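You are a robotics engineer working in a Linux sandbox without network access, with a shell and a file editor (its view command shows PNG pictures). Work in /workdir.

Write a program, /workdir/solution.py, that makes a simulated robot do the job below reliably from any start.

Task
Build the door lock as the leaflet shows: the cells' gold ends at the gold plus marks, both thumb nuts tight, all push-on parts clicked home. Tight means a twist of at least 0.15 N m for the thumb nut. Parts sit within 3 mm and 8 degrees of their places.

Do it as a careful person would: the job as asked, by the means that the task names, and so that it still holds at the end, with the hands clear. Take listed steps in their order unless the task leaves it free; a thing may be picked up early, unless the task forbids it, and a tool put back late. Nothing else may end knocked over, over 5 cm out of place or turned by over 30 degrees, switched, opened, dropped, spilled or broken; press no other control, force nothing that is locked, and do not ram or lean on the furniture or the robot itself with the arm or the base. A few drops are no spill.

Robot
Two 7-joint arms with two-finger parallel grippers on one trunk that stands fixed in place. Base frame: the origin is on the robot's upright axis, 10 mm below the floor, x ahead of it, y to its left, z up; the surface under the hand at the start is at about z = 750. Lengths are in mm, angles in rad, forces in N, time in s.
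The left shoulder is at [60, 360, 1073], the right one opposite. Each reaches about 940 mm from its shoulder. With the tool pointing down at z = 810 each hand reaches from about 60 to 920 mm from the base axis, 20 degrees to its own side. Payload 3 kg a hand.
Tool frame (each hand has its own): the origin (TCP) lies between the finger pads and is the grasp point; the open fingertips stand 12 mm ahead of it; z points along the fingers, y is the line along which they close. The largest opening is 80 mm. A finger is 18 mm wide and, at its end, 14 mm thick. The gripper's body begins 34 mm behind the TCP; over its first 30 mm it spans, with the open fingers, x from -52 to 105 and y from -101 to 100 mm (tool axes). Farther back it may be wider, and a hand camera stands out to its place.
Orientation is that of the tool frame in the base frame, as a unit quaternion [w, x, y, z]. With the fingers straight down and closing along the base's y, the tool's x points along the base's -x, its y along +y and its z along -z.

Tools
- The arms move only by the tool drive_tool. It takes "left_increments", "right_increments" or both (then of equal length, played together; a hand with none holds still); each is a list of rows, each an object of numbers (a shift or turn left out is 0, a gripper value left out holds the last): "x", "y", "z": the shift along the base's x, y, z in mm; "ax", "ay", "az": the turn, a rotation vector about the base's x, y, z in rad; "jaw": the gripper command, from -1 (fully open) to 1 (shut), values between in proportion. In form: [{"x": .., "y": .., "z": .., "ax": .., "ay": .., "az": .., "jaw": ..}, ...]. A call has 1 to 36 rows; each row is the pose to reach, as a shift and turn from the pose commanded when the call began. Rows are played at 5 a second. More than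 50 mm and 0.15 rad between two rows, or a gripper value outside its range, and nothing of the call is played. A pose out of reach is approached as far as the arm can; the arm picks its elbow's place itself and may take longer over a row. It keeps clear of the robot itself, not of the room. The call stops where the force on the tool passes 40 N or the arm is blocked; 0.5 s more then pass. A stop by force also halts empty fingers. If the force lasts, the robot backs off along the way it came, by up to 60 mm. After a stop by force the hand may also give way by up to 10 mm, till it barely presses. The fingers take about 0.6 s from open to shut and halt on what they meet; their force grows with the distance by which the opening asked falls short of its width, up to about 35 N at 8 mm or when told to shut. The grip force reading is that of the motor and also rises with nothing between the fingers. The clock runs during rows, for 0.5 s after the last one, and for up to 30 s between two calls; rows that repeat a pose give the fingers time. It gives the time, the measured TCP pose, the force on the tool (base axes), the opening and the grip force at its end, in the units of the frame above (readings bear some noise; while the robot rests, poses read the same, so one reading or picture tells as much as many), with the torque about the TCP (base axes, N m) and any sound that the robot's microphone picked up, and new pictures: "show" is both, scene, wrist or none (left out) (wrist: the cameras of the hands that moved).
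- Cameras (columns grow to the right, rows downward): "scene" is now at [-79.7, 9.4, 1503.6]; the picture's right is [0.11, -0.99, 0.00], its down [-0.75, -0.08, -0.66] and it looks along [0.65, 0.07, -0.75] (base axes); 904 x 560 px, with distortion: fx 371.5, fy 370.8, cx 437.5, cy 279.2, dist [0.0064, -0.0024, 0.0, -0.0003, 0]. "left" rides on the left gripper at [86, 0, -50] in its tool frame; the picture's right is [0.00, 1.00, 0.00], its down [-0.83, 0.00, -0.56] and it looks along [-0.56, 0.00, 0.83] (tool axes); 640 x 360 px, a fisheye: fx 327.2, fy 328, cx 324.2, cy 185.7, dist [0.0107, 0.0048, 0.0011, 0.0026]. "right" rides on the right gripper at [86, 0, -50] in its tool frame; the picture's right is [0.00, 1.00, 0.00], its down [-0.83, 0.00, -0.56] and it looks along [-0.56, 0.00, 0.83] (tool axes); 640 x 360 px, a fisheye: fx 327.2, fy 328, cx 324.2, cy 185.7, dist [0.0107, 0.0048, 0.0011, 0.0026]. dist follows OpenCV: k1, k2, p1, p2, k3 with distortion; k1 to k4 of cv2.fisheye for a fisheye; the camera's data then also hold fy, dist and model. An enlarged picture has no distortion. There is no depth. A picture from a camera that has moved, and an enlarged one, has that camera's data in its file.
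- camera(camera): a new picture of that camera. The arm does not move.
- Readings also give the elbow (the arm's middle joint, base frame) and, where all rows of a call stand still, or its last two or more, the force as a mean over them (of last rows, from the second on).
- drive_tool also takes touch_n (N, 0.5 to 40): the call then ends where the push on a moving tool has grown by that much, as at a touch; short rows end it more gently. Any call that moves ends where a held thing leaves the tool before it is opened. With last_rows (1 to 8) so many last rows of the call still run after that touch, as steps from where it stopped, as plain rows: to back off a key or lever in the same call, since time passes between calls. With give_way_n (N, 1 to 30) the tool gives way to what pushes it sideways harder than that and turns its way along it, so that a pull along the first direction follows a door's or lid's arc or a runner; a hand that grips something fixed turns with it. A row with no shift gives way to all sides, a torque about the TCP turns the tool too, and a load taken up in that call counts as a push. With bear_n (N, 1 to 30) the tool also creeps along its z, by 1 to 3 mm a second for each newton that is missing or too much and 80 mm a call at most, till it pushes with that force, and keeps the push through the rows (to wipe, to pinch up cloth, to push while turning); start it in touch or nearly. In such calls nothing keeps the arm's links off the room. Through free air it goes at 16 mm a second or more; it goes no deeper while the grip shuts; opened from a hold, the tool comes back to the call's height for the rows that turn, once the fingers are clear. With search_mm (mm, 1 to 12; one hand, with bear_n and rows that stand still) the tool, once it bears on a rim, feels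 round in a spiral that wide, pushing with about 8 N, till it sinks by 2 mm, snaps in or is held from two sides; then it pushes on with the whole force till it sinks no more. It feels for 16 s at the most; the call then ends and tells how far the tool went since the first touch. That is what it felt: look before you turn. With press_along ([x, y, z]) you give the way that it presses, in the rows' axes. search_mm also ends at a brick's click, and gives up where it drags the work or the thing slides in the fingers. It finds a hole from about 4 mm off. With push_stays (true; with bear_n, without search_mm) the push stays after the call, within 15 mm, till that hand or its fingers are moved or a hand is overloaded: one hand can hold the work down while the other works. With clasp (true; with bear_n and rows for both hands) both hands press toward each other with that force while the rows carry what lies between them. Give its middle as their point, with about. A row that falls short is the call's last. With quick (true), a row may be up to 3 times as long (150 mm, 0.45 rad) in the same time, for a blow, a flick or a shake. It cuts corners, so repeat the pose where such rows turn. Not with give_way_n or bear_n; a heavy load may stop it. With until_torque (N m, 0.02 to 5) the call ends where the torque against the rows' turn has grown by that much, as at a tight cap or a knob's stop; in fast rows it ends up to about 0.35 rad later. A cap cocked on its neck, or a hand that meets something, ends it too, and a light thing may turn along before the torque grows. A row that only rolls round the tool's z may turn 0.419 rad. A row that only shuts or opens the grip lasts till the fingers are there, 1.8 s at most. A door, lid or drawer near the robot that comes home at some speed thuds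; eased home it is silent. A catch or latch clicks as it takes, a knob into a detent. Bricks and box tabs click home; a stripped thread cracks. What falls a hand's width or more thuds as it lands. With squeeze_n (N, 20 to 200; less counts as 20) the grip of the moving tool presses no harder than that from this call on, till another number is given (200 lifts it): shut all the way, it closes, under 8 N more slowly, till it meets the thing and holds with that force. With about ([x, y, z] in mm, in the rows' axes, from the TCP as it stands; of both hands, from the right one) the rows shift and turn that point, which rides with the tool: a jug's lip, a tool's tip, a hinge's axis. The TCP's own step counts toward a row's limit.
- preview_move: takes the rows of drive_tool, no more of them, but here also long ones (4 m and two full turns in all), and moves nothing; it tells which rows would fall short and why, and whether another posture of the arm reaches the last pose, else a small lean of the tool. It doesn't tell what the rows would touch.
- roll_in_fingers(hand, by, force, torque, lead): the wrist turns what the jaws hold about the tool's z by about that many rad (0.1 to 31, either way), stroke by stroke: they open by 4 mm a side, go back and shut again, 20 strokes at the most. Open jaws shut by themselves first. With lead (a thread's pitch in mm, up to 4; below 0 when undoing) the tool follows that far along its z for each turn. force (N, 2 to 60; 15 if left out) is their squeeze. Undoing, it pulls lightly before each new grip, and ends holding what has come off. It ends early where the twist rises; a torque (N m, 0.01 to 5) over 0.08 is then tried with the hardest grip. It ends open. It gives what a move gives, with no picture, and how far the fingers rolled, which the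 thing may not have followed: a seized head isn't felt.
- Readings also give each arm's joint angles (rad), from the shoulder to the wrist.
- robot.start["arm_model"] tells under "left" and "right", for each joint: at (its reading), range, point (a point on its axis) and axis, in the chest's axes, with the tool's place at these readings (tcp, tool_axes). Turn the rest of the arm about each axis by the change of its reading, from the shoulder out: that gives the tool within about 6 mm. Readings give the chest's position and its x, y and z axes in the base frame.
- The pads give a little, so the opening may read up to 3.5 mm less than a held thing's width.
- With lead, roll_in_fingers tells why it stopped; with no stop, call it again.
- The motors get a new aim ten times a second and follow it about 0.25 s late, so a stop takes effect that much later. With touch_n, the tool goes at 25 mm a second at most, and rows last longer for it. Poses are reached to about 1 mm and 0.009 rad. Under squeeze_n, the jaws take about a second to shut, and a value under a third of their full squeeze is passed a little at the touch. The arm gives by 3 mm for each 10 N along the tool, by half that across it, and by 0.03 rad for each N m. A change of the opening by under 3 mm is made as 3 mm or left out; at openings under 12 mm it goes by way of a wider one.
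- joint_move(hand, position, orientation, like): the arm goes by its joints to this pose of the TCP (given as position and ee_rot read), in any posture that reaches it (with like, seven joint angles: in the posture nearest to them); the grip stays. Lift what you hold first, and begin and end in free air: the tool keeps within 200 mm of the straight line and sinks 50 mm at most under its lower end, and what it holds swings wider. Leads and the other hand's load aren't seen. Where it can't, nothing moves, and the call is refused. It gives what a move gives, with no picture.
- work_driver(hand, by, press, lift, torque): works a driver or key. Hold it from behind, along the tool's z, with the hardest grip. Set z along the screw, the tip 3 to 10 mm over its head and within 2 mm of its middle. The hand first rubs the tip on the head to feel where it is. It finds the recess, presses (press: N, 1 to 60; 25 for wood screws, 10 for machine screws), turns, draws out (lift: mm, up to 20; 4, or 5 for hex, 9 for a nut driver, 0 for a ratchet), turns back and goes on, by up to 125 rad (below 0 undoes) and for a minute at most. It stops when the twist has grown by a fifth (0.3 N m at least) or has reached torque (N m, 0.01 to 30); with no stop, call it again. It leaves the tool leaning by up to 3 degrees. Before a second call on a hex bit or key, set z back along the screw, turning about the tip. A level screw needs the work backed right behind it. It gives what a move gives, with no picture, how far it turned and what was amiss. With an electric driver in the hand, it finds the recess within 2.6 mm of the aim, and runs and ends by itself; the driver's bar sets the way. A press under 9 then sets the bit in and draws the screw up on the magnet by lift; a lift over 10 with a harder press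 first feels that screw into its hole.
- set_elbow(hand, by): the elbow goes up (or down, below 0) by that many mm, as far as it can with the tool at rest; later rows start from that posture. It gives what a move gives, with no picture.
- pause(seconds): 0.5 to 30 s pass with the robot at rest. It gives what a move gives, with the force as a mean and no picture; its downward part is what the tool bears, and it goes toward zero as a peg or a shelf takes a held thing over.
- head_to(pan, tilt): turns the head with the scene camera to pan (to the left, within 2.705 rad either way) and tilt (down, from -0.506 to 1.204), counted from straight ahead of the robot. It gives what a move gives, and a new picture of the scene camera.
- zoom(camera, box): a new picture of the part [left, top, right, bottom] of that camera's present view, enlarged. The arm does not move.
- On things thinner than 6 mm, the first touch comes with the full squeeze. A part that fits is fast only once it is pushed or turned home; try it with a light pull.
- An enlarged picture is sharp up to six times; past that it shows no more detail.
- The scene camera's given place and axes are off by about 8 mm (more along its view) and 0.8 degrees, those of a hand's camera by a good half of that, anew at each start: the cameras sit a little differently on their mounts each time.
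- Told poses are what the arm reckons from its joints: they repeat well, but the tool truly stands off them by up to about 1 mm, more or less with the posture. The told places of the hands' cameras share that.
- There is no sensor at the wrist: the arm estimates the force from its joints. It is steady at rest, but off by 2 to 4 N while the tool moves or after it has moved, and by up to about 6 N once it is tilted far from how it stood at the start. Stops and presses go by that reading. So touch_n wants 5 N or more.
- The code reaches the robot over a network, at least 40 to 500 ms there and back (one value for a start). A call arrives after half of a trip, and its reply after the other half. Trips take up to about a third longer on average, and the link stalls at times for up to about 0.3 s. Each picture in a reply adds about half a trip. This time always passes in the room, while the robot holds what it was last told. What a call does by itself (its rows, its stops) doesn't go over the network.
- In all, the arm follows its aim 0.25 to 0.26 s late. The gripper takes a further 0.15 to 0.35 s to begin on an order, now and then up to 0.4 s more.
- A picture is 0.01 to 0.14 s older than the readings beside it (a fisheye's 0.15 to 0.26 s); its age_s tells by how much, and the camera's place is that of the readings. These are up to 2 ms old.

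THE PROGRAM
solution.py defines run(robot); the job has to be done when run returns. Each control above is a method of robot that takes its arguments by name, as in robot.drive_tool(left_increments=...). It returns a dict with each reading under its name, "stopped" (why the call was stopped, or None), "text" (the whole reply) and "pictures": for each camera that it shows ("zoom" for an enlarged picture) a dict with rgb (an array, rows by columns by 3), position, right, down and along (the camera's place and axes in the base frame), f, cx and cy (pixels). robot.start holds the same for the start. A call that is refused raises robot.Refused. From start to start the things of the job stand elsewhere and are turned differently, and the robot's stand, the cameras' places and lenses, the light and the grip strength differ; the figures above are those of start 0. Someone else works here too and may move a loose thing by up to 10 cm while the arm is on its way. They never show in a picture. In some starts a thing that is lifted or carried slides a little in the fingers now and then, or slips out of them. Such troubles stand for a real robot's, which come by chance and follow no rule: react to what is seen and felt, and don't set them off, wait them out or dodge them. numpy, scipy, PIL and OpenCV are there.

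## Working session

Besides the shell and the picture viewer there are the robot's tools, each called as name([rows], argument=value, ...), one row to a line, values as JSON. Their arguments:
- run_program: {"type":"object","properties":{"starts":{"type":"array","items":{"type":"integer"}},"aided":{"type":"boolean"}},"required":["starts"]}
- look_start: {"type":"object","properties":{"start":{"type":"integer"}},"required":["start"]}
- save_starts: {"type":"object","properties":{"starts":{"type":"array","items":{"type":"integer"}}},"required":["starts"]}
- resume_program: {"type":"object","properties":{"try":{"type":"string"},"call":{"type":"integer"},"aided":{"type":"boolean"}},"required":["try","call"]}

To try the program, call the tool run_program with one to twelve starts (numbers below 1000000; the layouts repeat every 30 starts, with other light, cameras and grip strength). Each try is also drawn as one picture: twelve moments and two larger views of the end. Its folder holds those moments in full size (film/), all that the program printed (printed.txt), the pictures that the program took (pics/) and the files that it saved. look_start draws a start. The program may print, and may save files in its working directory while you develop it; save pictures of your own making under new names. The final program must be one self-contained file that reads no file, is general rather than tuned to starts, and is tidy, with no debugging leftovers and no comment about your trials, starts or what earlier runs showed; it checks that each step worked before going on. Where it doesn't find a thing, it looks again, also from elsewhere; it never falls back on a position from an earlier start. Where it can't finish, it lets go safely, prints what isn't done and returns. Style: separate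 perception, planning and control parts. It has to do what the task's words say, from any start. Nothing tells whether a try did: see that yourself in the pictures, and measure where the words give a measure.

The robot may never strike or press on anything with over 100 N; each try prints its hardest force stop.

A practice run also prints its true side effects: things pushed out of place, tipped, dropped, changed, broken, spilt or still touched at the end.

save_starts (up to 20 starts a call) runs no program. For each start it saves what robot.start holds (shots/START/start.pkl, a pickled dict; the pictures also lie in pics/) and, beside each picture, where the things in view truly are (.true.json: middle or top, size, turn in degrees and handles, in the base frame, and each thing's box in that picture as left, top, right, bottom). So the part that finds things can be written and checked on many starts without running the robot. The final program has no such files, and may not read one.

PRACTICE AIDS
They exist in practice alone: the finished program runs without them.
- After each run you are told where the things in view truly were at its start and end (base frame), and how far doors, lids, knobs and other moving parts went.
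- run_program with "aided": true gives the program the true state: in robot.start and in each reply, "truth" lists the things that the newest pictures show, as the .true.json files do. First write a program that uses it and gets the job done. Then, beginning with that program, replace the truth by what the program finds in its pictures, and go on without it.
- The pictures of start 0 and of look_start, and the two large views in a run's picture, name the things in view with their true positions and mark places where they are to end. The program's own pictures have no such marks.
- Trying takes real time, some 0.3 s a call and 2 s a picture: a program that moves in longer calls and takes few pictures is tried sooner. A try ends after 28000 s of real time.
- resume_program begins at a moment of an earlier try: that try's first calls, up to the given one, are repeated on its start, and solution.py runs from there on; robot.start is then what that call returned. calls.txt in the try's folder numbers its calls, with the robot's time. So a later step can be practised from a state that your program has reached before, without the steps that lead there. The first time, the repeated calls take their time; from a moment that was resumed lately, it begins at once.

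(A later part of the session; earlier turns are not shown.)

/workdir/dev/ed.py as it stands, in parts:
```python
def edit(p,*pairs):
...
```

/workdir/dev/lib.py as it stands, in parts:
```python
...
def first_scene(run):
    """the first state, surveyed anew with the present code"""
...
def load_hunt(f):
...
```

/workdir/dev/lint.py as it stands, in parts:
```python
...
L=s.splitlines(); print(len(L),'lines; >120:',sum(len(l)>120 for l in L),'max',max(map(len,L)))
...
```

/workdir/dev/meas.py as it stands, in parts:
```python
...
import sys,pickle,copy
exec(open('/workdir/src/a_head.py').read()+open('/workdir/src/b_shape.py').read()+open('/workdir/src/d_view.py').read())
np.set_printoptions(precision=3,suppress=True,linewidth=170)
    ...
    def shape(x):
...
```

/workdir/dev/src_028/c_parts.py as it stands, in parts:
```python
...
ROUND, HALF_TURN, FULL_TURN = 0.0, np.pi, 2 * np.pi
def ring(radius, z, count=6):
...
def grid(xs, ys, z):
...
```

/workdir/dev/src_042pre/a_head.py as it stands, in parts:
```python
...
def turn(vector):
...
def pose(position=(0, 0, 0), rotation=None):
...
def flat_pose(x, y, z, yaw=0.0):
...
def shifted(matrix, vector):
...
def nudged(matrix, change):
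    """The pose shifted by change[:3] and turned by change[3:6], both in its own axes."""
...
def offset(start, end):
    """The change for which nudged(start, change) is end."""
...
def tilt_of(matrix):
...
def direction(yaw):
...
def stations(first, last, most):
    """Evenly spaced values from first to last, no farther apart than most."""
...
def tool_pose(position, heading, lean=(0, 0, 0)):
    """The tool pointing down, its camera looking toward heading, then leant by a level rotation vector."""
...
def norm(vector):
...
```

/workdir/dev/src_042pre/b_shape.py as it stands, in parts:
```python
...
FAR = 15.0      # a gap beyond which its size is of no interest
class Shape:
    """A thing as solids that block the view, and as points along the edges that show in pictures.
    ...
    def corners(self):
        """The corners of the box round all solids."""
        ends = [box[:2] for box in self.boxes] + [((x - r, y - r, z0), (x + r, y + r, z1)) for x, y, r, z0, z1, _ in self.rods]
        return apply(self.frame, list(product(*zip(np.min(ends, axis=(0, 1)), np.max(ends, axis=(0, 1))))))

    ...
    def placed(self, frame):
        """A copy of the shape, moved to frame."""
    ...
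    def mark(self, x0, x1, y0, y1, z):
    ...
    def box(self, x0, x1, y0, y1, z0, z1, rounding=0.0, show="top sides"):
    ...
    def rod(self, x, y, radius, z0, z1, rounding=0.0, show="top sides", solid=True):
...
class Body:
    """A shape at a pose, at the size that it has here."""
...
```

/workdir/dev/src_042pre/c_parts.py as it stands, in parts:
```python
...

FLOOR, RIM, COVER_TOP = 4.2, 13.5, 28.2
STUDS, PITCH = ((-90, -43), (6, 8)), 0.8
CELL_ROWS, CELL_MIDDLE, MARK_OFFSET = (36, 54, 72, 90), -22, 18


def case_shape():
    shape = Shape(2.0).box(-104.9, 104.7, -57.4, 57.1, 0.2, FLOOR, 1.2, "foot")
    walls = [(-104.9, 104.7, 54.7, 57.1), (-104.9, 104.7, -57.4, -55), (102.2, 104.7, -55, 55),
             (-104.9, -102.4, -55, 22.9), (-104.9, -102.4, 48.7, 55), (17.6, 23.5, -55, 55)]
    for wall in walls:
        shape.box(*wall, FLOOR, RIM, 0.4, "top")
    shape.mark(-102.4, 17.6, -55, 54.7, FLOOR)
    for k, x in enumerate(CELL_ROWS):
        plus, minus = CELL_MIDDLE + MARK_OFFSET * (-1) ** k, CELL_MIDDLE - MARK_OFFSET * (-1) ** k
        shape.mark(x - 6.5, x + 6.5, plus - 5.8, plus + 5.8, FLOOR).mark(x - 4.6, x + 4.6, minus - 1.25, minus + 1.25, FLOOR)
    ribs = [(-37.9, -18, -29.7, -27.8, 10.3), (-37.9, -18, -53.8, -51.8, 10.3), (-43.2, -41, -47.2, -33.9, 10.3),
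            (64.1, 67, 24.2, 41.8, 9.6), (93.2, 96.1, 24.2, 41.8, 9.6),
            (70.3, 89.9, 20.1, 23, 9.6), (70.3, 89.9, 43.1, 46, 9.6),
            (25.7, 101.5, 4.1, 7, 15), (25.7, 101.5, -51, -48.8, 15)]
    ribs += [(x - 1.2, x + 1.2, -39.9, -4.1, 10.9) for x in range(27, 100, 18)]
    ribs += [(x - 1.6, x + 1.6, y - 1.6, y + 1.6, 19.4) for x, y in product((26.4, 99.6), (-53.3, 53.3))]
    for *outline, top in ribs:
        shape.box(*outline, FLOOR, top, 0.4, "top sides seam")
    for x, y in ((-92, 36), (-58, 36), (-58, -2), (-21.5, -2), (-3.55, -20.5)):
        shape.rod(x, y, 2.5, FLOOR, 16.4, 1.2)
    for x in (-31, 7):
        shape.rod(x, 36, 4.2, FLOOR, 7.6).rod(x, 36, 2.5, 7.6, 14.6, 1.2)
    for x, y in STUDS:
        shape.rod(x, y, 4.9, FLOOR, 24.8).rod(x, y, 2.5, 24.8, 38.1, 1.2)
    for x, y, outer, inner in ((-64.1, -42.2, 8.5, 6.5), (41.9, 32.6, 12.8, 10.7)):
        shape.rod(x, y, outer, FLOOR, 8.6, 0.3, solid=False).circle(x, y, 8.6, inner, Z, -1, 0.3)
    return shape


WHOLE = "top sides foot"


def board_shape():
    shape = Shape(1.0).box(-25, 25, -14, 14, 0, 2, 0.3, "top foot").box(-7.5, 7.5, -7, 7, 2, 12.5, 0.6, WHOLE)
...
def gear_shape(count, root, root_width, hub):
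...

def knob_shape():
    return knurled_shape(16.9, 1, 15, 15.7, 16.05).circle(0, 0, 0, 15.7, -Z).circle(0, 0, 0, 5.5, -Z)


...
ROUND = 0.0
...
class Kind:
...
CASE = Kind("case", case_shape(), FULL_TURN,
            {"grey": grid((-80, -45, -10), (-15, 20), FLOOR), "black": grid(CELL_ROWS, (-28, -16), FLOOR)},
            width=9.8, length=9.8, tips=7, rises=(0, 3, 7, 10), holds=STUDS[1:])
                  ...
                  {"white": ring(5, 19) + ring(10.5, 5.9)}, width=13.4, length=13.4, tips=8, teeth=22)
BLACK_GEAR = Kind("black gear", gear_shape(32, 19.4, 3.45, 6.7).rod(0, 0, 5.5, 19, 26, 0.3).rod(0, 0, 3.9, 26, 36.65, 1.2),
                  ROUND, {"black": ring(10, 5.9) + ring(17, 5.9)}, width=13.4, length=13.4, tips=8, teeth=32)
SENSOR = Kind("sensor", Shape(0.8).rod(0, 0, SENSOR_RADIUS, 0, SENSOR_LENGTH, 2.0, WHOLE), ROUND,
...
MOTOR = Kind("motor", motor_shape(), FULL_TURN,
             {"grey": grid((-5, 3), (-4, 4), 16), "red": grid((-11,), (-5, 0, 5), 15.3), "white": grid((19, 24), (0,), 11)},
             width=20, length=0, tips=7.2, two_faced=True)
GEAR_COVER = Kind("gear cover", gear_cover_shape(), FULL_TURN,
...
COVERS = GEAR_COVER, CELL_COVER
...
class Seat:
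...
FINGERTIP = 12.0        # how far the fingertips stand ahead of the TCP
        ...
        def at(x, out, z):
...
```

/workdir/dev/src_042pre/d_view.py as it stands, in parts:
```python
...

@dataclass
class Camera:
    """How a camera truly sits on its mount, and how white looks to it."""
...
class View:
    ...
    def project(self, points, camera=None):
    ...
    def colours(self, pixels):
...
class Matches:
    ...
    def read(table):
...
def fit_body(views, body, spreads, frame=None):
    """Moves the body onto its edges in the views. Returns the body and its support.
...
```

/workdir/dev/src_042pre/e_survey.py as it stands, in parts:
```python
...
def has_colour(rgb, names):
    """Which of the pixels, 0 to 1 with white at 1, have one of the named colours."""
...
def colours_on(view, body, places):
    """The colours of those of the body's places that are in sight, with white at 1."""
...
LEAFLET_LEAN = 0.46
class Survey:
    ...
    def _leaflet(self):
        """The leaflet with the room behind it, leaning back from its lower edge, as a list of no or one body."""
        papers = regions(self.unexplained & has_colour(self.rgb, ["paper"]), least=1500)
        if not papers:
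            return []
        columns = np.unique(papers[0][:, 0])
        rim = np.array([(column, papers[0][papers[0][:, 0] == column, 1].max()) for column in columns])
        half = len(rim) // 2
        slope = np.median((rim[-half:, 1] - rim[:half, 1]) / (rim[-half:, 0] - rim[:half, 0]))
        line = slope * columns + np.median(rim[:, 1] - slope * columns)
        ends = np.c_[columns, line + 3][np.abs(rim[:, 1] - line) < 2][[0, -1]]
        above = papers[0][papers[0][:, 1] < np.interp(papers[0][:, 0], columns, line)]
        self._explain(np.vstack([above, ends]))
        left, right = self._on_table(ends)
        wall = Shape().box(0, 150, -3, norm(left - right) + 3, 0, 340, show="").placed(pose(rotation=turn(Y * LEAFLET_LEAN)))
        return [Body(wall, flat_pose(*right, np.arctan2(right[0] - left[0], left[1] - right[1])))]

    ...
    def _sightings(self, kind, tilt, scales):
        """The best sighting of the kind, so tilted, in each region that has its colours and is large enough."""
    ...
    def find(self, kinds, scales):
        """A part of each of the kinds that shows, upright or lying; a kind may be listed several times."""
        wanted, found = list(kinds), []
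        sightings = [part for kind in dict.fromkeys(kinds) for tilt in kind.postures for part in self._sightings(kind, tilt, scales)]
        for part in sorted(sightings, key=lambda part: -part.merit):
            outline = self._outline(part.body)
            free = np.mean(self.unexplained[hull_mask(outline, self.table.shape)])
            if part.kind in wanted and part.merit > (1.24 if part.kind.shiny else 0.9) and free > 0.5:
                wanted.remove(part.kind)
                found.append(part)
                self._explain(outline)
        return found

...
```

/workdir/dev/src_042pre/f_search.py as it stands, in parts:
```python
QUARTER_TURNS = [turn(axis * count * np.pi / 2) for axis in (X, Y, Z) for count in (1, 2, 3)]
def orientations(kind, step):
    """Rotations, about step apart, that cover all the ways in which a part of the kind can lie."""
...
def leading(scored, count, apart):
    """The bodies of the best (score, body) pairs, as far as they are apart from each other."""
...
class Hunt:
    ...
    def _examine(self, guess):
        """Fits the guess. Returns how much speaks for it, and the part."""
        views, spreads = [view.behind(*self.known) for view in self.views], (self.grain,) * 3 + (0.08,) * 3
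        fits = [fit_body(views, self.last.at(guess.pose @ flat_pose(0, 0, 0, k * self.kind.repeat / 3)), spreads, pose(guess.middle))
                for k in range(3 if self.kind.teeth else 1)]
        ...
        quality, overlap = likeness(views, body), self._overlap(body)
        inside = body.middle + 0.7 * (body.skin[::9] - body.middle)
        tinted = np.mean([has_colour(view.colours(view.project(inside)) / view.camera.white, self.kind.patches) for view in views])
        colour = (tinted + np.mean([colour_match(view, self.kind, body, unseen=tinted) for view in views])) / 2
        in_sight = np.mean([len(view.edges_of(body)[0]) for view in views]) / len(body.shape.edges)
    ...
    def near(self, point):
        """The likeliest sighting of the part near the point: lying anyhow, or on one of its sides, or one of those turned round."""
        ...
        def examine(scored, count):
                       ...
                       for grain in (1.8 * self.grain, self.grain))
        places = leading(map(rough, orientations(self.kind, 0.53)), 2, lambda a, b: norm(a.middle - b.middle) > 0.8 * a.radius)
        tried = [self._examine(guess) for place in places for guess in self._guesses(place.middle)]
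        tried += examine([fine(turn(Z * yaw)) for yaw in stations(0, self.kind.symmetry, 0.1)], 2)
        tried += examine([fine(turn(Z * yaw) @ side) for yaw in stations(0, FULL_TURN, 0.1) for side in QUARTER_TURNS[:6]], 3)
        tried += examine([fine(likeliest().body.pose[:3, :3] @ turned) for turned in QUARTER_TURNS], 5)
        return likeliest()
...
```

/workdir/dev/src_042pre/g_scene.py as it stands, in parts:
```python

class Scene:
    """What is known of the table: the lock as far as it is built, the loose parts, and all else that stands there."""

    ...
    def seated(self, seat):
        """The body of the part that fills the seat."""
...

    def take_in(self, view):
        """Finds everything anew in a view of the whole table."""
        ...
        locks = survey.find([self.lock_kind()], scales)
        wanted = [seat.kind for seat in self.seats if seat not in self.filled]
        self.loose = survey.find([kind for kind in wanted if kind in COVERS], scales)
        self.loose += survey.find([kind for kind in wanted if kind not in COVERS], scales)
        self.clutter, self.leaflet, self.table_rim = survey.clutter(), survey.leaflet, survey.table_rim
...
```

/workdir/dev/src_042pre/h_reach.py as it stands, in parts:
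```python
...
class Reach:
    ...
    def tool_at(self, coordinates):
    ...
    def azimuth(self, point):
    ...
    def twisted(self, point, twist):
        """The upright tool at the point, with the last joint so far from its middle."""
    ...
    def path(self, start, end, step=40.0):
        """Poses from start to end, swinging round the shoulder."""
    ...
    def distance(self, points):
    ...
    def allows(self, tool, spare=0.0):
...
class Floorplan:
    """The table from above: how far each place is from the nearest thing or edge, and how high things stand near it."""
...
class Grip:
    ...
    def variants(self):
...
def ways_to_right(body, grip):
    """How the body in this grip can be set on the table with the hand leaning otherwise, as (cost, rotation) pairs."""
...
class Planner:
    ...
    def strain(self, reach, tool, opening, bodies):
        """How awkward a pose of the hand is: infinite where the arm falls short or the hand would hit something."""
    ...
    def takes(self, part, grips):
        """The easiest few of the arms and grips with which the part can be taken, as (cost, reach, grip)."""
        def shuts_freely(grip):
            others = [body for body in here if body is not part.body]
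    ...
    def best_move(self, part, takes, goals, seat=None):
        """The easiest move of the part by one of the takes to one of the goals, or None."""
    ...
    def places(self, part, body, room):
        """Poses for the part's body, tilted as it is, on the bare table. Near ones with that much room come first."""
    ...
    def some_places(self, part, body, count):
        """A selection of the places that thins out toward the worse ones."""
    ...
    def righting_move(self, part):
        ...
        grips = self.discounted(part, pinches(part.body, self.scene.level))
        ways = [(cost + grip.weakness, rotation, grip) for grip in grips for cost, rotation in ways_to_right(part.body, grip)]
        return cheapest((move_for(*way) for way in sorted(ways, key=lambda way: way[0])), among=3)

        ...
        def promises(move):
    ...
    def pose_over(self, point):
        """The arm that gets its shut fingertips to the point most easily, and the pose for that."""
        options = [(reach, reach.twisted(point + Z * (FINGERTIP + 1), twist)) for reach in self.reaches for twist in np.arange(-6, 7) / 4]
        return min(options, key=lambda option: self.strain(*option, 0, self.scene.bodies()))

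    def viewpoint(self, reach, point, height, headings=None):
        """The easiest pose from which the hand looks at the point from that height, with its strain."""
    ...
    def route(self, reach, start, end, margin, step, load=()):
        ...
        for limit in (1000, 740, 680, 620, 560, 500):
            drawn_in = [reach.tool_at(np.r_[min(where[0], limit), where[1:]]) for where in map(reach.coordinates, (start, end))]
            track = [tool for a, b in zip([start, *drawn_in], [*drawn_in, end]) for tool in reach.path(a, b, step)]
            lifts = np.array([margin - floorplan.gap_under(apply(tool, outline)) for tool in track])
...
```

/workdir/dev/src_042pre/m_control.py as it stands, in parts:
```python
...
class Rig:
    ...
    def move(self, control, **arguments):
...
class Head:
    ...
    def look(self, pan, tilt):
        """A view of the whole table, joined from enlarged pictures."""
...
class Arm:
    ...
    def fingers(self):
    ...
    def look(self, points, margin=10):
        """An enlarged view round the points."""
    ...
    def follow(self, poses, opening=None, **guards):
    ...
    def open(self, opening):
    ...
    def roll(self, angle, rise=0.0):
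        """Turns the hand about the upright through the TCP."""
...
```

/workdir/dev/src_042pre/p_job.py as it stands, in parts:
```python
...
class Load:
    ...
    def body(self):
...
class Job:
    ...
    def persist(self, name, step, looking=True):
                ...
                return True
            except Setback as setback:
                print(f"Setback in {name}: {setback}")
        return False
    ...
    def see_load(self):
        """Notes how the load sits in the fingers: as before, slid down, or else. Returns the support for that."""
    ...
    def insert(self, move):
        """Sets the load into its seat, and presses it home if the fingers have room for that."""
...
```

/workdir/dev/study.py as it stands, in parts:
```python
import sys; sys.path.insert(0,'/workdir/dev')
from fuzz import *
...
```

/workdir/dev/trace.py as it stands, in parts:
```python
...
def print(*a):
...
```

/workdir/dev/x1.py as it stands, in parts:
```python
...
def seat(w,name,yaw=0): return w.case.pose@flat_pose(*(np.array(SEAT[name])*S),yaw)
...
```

```bash
cd /workdir && cat > /tmp/wrap.py <<'EOF'
R={
('b_shape',29):'''        ends = [box[:2] for box in self.boxes]
        ends += [((x - r, y - r, z0), (x + r, y + r, z1)) for x, y, r, z0, z1, _ in self.rods]''',
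('c_parts',18):'''        shape.mark(x - 6.5, x + 6.5, plus - 5.8, plus + 5.8, FLOOR)
        shape.mark(x - 4.6, x + 4.6, minus - 1.25, minus + 1.25, FLOOR)''',
('c_parts',132):'''        """Of the bodies that look like this one, that turned most nearly as wanted; of a cell's, the most upright."""''',
('c_parts',159):'''BLACK_GEAR = Kind("black gear",
                  gear_shape(32, 19.4, 3.45, 6.7).rod(0, 0, 5.5, 19, 26, 0.3).rod(0, 0, 3.9, 26, 36.65, 1.2),''',
('c_parts',165):'''             {"grey": grid((-5, 3), (-4, 4), 16), "red": grid((-11,), (-5, 0, 5), 15.3),
              "white": grid((19, 24), (0,), 11)},''',
('c_parts',171,172):'''BUTTON = Kind("button", button_shape(), ROUND, {"green": ring(7, 12.55)}, width=21, length=21, tips=5)''',
('c_parts',204):'''    """The seats in the leaflet's order. plus_ends tells for each cell's row whether its plus mark is at +y or -y."""''',
('d_view',246):'''            clear = (part / whole) ** 8 * whole ** 2 / (whole ** 2 + level ** 2)
            layers.append(np.pad(clear, (self.reach, self.reach + 2)))''',
('e_survey',65):'''    """A new sighting of the part from close by. Glare and shadows may draw a fit aside, so several are tried."""''',
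('e_survey',122):'''        """How each pixel differs in brightness and tint from the table, whose tone drifts across the picture."""''',
('e_survey',129):'''            sums = np.dstack([tone * bare[..., None], bare])
            sums = cv2.resize(sums, None, fx=0.125, fy=0.125, interpolation=cv2.INTER_AREA)''',
('e_survey',151):'''        wall = Shape().box(0, 150, -3, norm(left - right) + 3, 0, 340, show="")
        wall = wall.placed(pose(rotation=turn(Y * LEAFLET_LEAN)))''',
('e_survey',182):'''        sightings = [part for kind in dict.fromkeys(kinds) for tilt in kind.postures
                     for part in self._sightings(kind, tilt, scales)]''',
('f_calib',65):'''        colours = np.vstack([np.zeros(3), *(colours_on(view, case, places) for view in views)])
        return np.sum(has_colour(colours, ["gold"]))''',
('f_calib',71):'''    """The sensor, flipped if need be so that its foot is the chamfered end, which shows two sharp creases."""''',
('f_search',29):'''    """Fits the body to views from different postures, which disagree a little. Returns them made to agree, and it."""''',
('f_search',31,32):'''        frame, spreads = pose(body.middle), (shift,) * 3 + (angle / 3,) * 3
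        misses = np.array([fit_body([view], body, spreads, frame)[0].middle for view in views]) - body.middle''',
('f_search',40):'''    """An edge map for the search for one kind. Its colours count too; the edges of known bodies count little."""''',
('f_search',47):'''        stands_out = set(kind.patches).isdisjoint(CASE.patches)
        borders = (np.abs(cv2.GaussianBlur(self.tint, (0, 0), 1.5) - 0.5) < 0.3) & stands_out''',
('f_search',71):'''        """A function that tries the part in a rotation at each place near middle, and gives the best score and body."""''',
('f_search',103):'''        """How much deeper than the fits' errors allow the body reaches into the table, the case or a known body."""''',
('f_search',112,113):'''        yaws = np.arange(3 if self.kind.teeth else 1) * self.kind.repeat / 3
        bodies = [self.last.at(guess.pose @ flat_pose(0, 0, 0, yaw)) for yaw in yaws]
        fits = [fit_body(views, body, spreads, pose(guess.middle)) for body in bodies]''',
('f_search',117):'''        tinted = np.mean([has_colour(view.colours(view.project(inside)) / view.camera.white, self.kind.patches)
                          for view in views])''',
('f_search',124):'''        """The likeliest sighting near the point: lying anyhow, or on one of its sides, or one of those turned round."""''',
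('f_search',134):'''        places = leading(map(rough, orientations(self.kind, 0.53)), 2,
                         lambda body, other: norm(body.middle - other.middle) > 0.8 * body.radius)''',
('f_search',137):'''        tried += examine([fine(turn(Z * yaw) @ side)
                          for yaw in stations(0, FULL_TURN, 0.1) for side in QUARTER_TURNS[:6]], 3)''',
('g_scene',61):'''        guesses = [lock.at(flat_pose(*point, yaw) @ shifted(lock.pose, -point)) for yaw in np.arange(-5, 6) * 0.02]''',
('g_scene',92):'''        others = [self.seated(other) for other in self.filled if other is not seat]
        return [replace(self.lock.body, shape=CASE.shape)] + others''',
('g_scene',113):'''        return parts if len(parts) == self.wanted().count(self.stray.kind) else []''',
('g_scene',140):'''        parts = [part for part in [self.lock] + self.loose if part not in (None, but, self.held)]
        return [part.body for part in parts] + self.clutter + self.leaflet''',
('h_reach',61):'''        leeway = min(wrist_bend + 0.5, 1.95 - wrist_bend, 0.62 - sideways, self.TWIST_RANGE - twist - 0.8 * sideways)
        return leeway > spare / 100''',
('h_reach',135):'''            tool = nudged(pivot, np.r_[0, 0, 0, Y * lean]) @ pose(Z * (5 - FINGERTIP))
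            grips += Grip(tool, width, 0.9 * rise).variants()''',
('h_reach',149):'''    """How pads at x and z close on these points, in the tool's axes: middle, width and hold. None if they slip."""''',
('h_reach',231):'''        over_table = min(points[:, 2].min() - self.scene.level + 1, FAR)
        return np.array([over_table] + [body.distance(points) for body in near])''',
('h_reach',240,241):'''                crowding = np.sum(4 / (gaps + 0.5) - 4 / (gaps.max() + 0.5))
                stretch = ((distance - reach.EASY_DISTANCE) / 300) ** 2 + (not reach.allows(tool, spare=20))
                self.strains[key] = crowding + stretch + (twist / 3) ** 4 + 2 * norm(lean)''',
('h_reach',261,262):'''                costs = [(cost(reach, grip), reach, grip) for grip in alike]''',
('h_reach',289,290):'''        ranked = zip(*np.unravel_index(costs.argsort(axis=None), costs.shape))
        centred = shifted(body.pose, -footing)
        return [flat_pose(*points[i], yaws[k]) @ centred for k, i in ranked if rooms[k, i] > room / 3]''',
('h_reach',295):'''        ranks = np.unique((np.linspace(0, 1, count, endpoint=False) ** 2.5 * len(places)).astype(int))
        return [places[rank] for rank in ranks] if places else []''',
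('h_reach',311):'''        ways = [(cost + grip.weakness, rotation, grip)
                for grip in grips for cost, rotation in ways_to_right(part.body, grip)]''',
('h_reach',358):'''            moves = (self.best_move(part, takes, [place]) for place in places)
            return next((move for move in moves if move and promises(move)), None)''',
('h_reach',382,383):'''        for place in self.some_places(part, held, 600):
            if self.strain(reach, shifted(place @ grip.pose, Z * 3), grip.opening, self.scene.bodies()) < np.inf:
                return place @ grip.pose''',
('h_reach',387):'''        options = [(reach, reach.twisted(point + Z * (FINGERTIP + 1), twist))
                   for reach in self.reaches for twist in np.arange(-6, 7) / 4]''',
('h_reach',394,396):'''        back = pose((0.675 * height - 52, 0, -height))
        tools = [tool_pose(point, heading, lean * direction(azimuth - np.pi / 2)) @ back
                 for heading in headings for lean in (0, 0.2, 0.4, 0.6)]
        options = [(self.strain(reach, tool, 80, self.scene.bodies()), tool) for tool in tools]
        return min(options, key=lambda option: option[0])''',
('h_reach',402,403):'''            ahead = reach.azimuth(point) + reach.middle_twist + np.array([0, -0.5, 0.5])
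            options[reach] = [self.viewpoint(reach, point, height, ahead + side) for side in (-1.9, 0, 1.9)]''',
('h_reach',423):'''        low_bodies = [body for body in self.scene.bodies() if body not in self.scene.leaflet]
        floorplan = Floorplan(self.scene.table_rim, low_bodies)''',
('h_reach',426):'''            drawn_in = [reach.tool_at(np.r_[min(where[0], limit), where[1:]])
                        for where in map(reach.coordinates, (start, end))]''',
('m_control',36):'''        sides = np.clip(lens["cx"] + lens["f"] * np.array((-0.94, 0.94)), 3, lens["rgb"].shape[1] - 3)
        columns = np.linspace(*sides, 5)''',
('m_control',117):'''            legs = zip((self.aim, *targets), targets)
            poses = [tool for start, end in legs for tool in self.reach.path(start, end, step)]''',
('m_control',139,140):'''            orientation = np.roll(Rotation.from_matrix(self.rest[:3, :3]).as_quat(), 1)
            self.rig.move("joint_move", hand=self.name, position=self.rest[:3, 3].tolist(),
                          orientation=orientation.tolist(), like=self.rest_joints.tolist())''',
('m_control',163):'''        """Lowers the tool toward the level, feeling for the way if need be. Returns whether it came within slack."""''',
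('m_control',173):'''        """Presses down by steps, giving way sideways, till the force is reached or something clicks; then lets up."""''',
('p_job',48):'''        """Works through the seats, and after a setback through those that it may have upset. Returns what is left."""''',
('p_job',88):'''        between = nudged(first.pose, offset(first.pose, second.pose) / 2)
        case = Body(seen.shape, between, (first.scale + second.scale) / 2)''',
('p_job',101):'''        """Calibrates a hand's camera on the case and on its own fingers. Returns the case and views of it."""''',
('p_job',277):'''        bearing = shifted(arm.aim, -Z * self.DRAGGING_PUSH / arm.STIFFNESS)
        arm.follow([shifted(bearing, way * share) for share in np.linspace(0, 1, 16)])''',
('p_job',325):'''            share = self.see_load()
            if share < 0.56 or tilt_of(load.hold @ move.grip.pose) > 0.15 or abs(arm.width - load.width) > 1.5:''',
('p_job',414):'''            spreads = (1.5, 1.5, 1 if levels else 3, 0.005, 0.005, 0.001)
            nut, share = fit_body([before, arm.look(nut.corners, 25)], nut, spreads)''',
}
for key in sorted(R,key=lambda k:(k[0],-k[1])):
    f=f'/workdir/src/{key[0]}.py'; L=open(f).read().split('\n'); L[key[1]-1:key[-1]]=R[key].split('\n'); open(f,'w').write('\n'.join(L))
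import sys; sys.path.insert(0,'/workdir/dev')
from ed import edit
edit('src/c_parts.py',"FLOOR, RIM, COVER_TOP = 4.2, 13.5, 28.2","FLOOR, RIM = 4.2, 13.5","def knob_shape():",'''def button_shape():
    return Shape(0.8).rod(0, 0, 10.47, 3.3, 12.55, 1.2, WHOLE).rod(0, 0, 4, 0, 3.3, 0.3, "sides foot")


def knob_shape():''','''WHOLE = "top sides foot"


''','',"CELL_ROWS, CELL_MIDDLE, MARK_OFFSET = (36, 54, 72, 90), -22, 18\n",'CELL_ROWS, CELL_MIDDLE, MARK_OFFSET = (36, 54, 72, 90), -22, 18\nWHOLE = "top sides foot"\n')
edit('src/g_scene.py',"class Scene:","\nclass Scene:","        wanted = [seat.kind for seat in self.seats if seat not in self.filled]\n","",
 "[kind for kind in wanted if kind in COVERS]","[kind for kind in self.wanted() if kind in COVERS]","[kind for kind in wanted if kind not in COVERS]","[kind for kind in self.wanted() if kind not in COVERS]",
 "    def take_in(self, view):",'''    def wanted(self):
        return [seat.kind for seat in self.seats if seat not in self.filled]

    def take_in(self, view):''')
edit('src/h_reach.py',"        def shuts_freely(grip):",'''        def cost(reach, grip):
            return grip.weakness + self.strain(reach, part.body.pose @ grip.pose, grip.opening, here)

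        def shuts_freely(grip):''')
EOF
python /tmp/wrap.py && dev/mk.sh && python dev/lint.py; awk 'length>120{print FILENAME":"FNR":"$0}' src/*.py; diff -r -U1 dev/src_042pre src | grep -vE "^(diff|---|\+\+\+|@@)" | grep -A3 -B3 -E "yaws = np.arange\(3|crowding|centred|back = |ahead = |for place in self.some|orientation =|frame, spreads|BUTTON" | cut -c1-150
```

```text
2611 lines; >120: 0 max 120
+              "white": grid((19, 24), (0,), 11)},
              width=20, length=0, tips=7.2, two_faced=True)
 NUT = Kind("thumb nut", nut_shape(), ROUND, {"grey": ring(7, 11.6)}, width=21.8, length=21.8, tips=3, shiny=True)
-BUTTON = Kind("button", Shape(0.8).rod(0, 0, 10.47, 3.3, 12.55, 1.2, WHOLE).rod(0, 0, 4, 0, 3.3, 0.3, "sides foot"), ROUND,
-              {"green": ring(7, 12.55)}, width=21, length=21, tips=5)
+BUTTON = Kind("button", button_shape(), ROUND, {"green": ring(7, 12.55)}, width=21, length=21, tips=5)
 KNOB = Kind("knob", knob_shape(), ROUND, {"gold": ring(12, 16.05) + ring(4, 16.05)}, width=33.8, length=33.8, tips=5)
 def leaflet_seats(plus_ends):
-    """The seats in the leaflet's order. plus_ends tells for each cell's row whether its plus mark is toward +y or -y."""
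--
     for shift, angle in ((1.0, 0.08), (0.4, 0.03)):
-        frame = pose(body.middle)
-        misses = np.array([fit_body([view], body, (shift,) * 3 + (angle / 3,) * 3, frame)[0].middle for view in views]) - body.middle
+        frame, spreads = pose(body.middle), (shift,) * 3 + (angle / 3,) * 3
+        misses = np.array([fit_body([view], body, spreads, frame)[0].middle for view in views]) - body.middle
         views = [view.moved(misses.mean(axis=0) - miss) for view, miss in zip(views, misses)]
 class ClueMap(EdgeMap):
--
         views, spreads = [view.behind(*self.known) for view in self.views], (self.grain,) * 3 + (0.08,) * 3
-        fits = [fit_body(views, self.last.at(guess.pose @ flat_pose(0, 0, 0, k * self.kind.repeat / 3)), spreads, pose(guess.middle))
-                for k in range(3 if self.kind.teeth else 1)]
+        yaws = np.arange(3 if self.kind.teeth else 1) * self.kind.repeat / 3
+        bodies = [self.last.at(guess.pose @ flat_pose(0, 0, 0, yaw)) for yaw in yaws]
+        fits = [fit_body(views, body, spreads, pose(guess.middle)) for body in bodies]
         views, body = fit_apart(views, max(fits, key=lambda fit: fit[1])[0])
--
                 distance, _, _, twist, *lean = reach.coordinates(tool)
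-                self.strains[key] = (np.sum(4 / (gaps + 0.5) - 4 / (gaps.max() + 0.5)) + (twist / 3) ** 4 + 2 * norm(lean) +
-                                     ((distance - reach.EASY_DISTANCE) / 300) ** 2 + (not reach.allows(tool, spare=20)))
+                crowding = np.sum(4 / (gaps + 0.5) - 4 / (gaps.max() + 0.5))
+                stretch = ((distance - reach.EASY_DISTANCE) / 300) ** 2 + (not reach.allows(tool, spare=20))
+                self.strains[key] = crowding + stretch + (twist / 3) ** 4 + 2 * norm(lean)
         return self.strains[key]
         """The easiest few of the arms and grips with which the part can be taken, as (cost, reach, grip)."""
+        def cost(reach, grip):
--
-        ranked = [(k, i) for k, i in zip(*np.unravel_index(costs.argsort(axis=None), costs.shape)) if rooms[k, i] > room / 3]
-        return [flat_pose(*points[i], yaws[k]) @ shifted(body.pose, -footing) for k, i in ranked]
+        ranked = zip(*np.unravel_index(costs.argsort(axis=None), costs.shape))
+        centred = shifted(body.pose, -footing)
+        return [flat_pose(*points[i], yaws[k]) @ centred for k, i in ranked if rooms[k, i] > room / 3]
 
         places = self.places(part, body, 60)
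-        return [places[i] for i in np.unique(np.linspace(0, 1, count, endpoint=False) ** 2.5 * len(places) // 1).astype(int)[:len(places)]]
--
+            return next((move for move in moves if move and promises(move)), None)
 
         """The tool's pose at a place on the table where the part can be put down as it is held, or None."""
-        tools = (place @ grip.pose for place in self.some_places(part, held, 600))
-        return next((tool for tool in tools if self.strain(reach, shifted(tool, Z * 3), grip.opening, self.scene.bodies()) < np.inf), None)
+        for place in self.some_places(part, held, 600):
+            if self.strain(reach, shifted(place @ grip.pose, Z * 3), grip.opening, self.scene.bodies()) < np.inf:
+                return place @ grip.pose
 
--
         return min(options, key=lambda option: self.strain(*option, 0, self.scene.bodies()))
         headings = azimuth + np.array([0, -0.8, 0.8]) if headings is None else headings
-        tools = [tool_pose(point, heading, lean * direction(azimuth - np.pi / 2)) @ pose((0.675 * height - 52, 0, -height))
+        back = pose((0.675 * height - 52, 0, -height))
+        tools = [tool_pose(point, heading, lean * direction(azimuth - np.pi / 2)) @ back
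                  for heading in headings for lean in (0, 0.2, 0.4, 0.6)]
-        return min(((self.strain(reach, tool, 80, self.scene.bodies()), tool) for tool in tools), key=lambda pair: pair[0])
--
         for reach in self.reaches:
-            middle = reach.azimuth(point) + reach.middle_twist
-            options[reach] = [self.viewpoint(reach, point, height, middle + side + np.array([0, -0.5, 0.5])) for side in (-1.9, 0, 1.9)]
+            ahead = reach.azimuth(point) + reach.middle_twist + np.array([0, -0.5, 0.5])
+            options[reach] = [self.viewpoint(reach, point, height, ahead + side) for side in (-1.9, 0, 1.9)]
         reach = min(options, key=lambda reach: sum(min(strain, 20) for strain, _ in options[reach]))
         """Poses from above start to above end. Hand and load keep off the leaflet, and by margin above all else."""
--
         if np.abs(self.read("joint angles") - self.rest_joints).max() > 0.5:
-            self.rig.move("joint_move", hand=self.name, position=self.rest[:3, 3].tolist(), like=self.rest_joints.tolist(),
-                          orientation=np.roll(Rotation.from_matrix(self.rest[:3, :3]).as_quat(), 1).tolist())
+            orientation = np.roll(Rotation.from_matrix(self.rest[:3, :3]).as_quat(), 1)
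+            self.rig.move("joint_move", hand=self.name, position=self.rest[:3, 3].tolist(),
+                          orientation=orientation.tolist(), like=self.rest_joints.tolist())
             self.aim = self.pose
```

```bash
cd /workdir && grep -l Traceback runs/*/trace.txt; grep -h -A14 Traceback runs/0[34]*/trace.txt | grep -E "Error|error" ; export OMP_NUM_THREADS=1; (timeout 400 python dev/fuzz.py 0 19 > /tmp/fa.txt 2>&1 &) ; cat > /tmp/c.py <<'E'
import sys; sys.path.insert(0,'/workdir/dev')
from lib import *
S,v=first_scene('041_start183'); print(len(S.loose),len(S.clutter),len(S.leaflet))
for f in ('041/180/0343','041/180/0092'):
    try: h,p,b=load_hunt(f)
    except IndexError: print(glob.glob('/workdir/runs/041_start180/fits/*hunt*')[:3]); continue
    r=h.near(p); print(r.kind.name,r.support,r.colour,offset(b.pose,r.body.pose))
E
python /tmp/c.py; sleep 100; cut -c1-160 /tmp/fa.txt
```

```text
runs/027_start2/trace.txt
19 4 1
sensor 0.7663059266638165 0.9722222222222223 [ 0.028  0.086 -0.014  0.006 -0.002  0.   ]
['/workdir/runs/041_start180/fits/0315_hunt.pkl', '/workdir/runs/041_start180/fits/0379_hunt.pkl', '/workdir/runs/041_start180/fits/0487_hunt.pkl']
0 circuit board ok [-43  30  21] t0.4 set c13 2s | [193  76   7] t0.0 seat c6 0s
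1 deadbolt ok [ -9 104   9] t0.0 seat c3 0s
2 yellow gear ok [49 22 15] t1.9 set c31 2s | [184  54   9] t0.0 seat c3 1s
3 white gear ok [-30 -17  18] t0.3 set c16 7s | [ -17 -140   10] t0.0 seat c3 3s
4 black gear ok [-128   -7   19] t0.0 seat c2 2s
5 sensor ok [ -1 -86   6] t1.6 set c29 1s | [ 288 -171    9] t0.0 seat c4 0s
6 motor ok [-16 -45  14] t1.6 set c25 2s | [  69 -141    9] t0.0 set c1 0s | [  68 -139    9] t0.0 seat c3 0s
7 gear cover ok [-109   88   26] t0.2 set c18 1s | [-223  119   12] t0.0 seat c2 0s
8 thumb nut ok [-36  71   6] t0.0 seat c3 1s
9 thumb nut ok [-6 -1 35] t0.0 seat c2 1s
10 button ok [-13  25  39] t1.6 set c18 3s | [-211   81    7] t0.0 seat c3 1s
11 knob ok [-101  114    8] t3.1 set c45 5s | [ 60 259  16] t1.6 set c20 2s | [ 37 219   7] t0.0 seat c1 0s
12 relay ok [169  83   8] t0.0 seat c2 0s
13 buzzer ok [ 26 147   8] t0.0 seat c4 1s
14 cell ok [32 13 24] t0.2 set c15 5s | [  9 160   7] t0.0 seat c3 0s
15 cell ok [ -1 -80   7] t0.0 set c5 5s | [  24 -141    7] t0.0 seat c3 0s
16 cell ok [179  29   7] t0.0 seat c4 0s
17 cell ok [167 -14   7] t0.0 seat c3 0s
18 battery cover ok [26 86 32] t0.4 set c15 1s | [227 142  12] t0.0 seat c2 0s
```

```bash
cd /workdir && python - <<'E'
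import sys; sys.path.insert(0,'dev')
from ed import edit
edit('src/p_job.py',"            except Setback as setback:\n","            except (Setback, *UNUSABLE_PICTURE) as setback:\n")
edit('src/d_view.py',"@dataclass\nclass Camera:","UNUSABLE_PICTURE = ValueError, IndexError, cv2.error       # what comes of a picture that shows nothing to work on\n\n\n@dataclass\nclass Camera:")
E
dev/mk.sh && python dev/lint.py && rm -rf dev/src_042pre && cp -r src dev/src_042 && dev/mk.sh trace
```

```text
2614 lines; >120: 0 max 120
```

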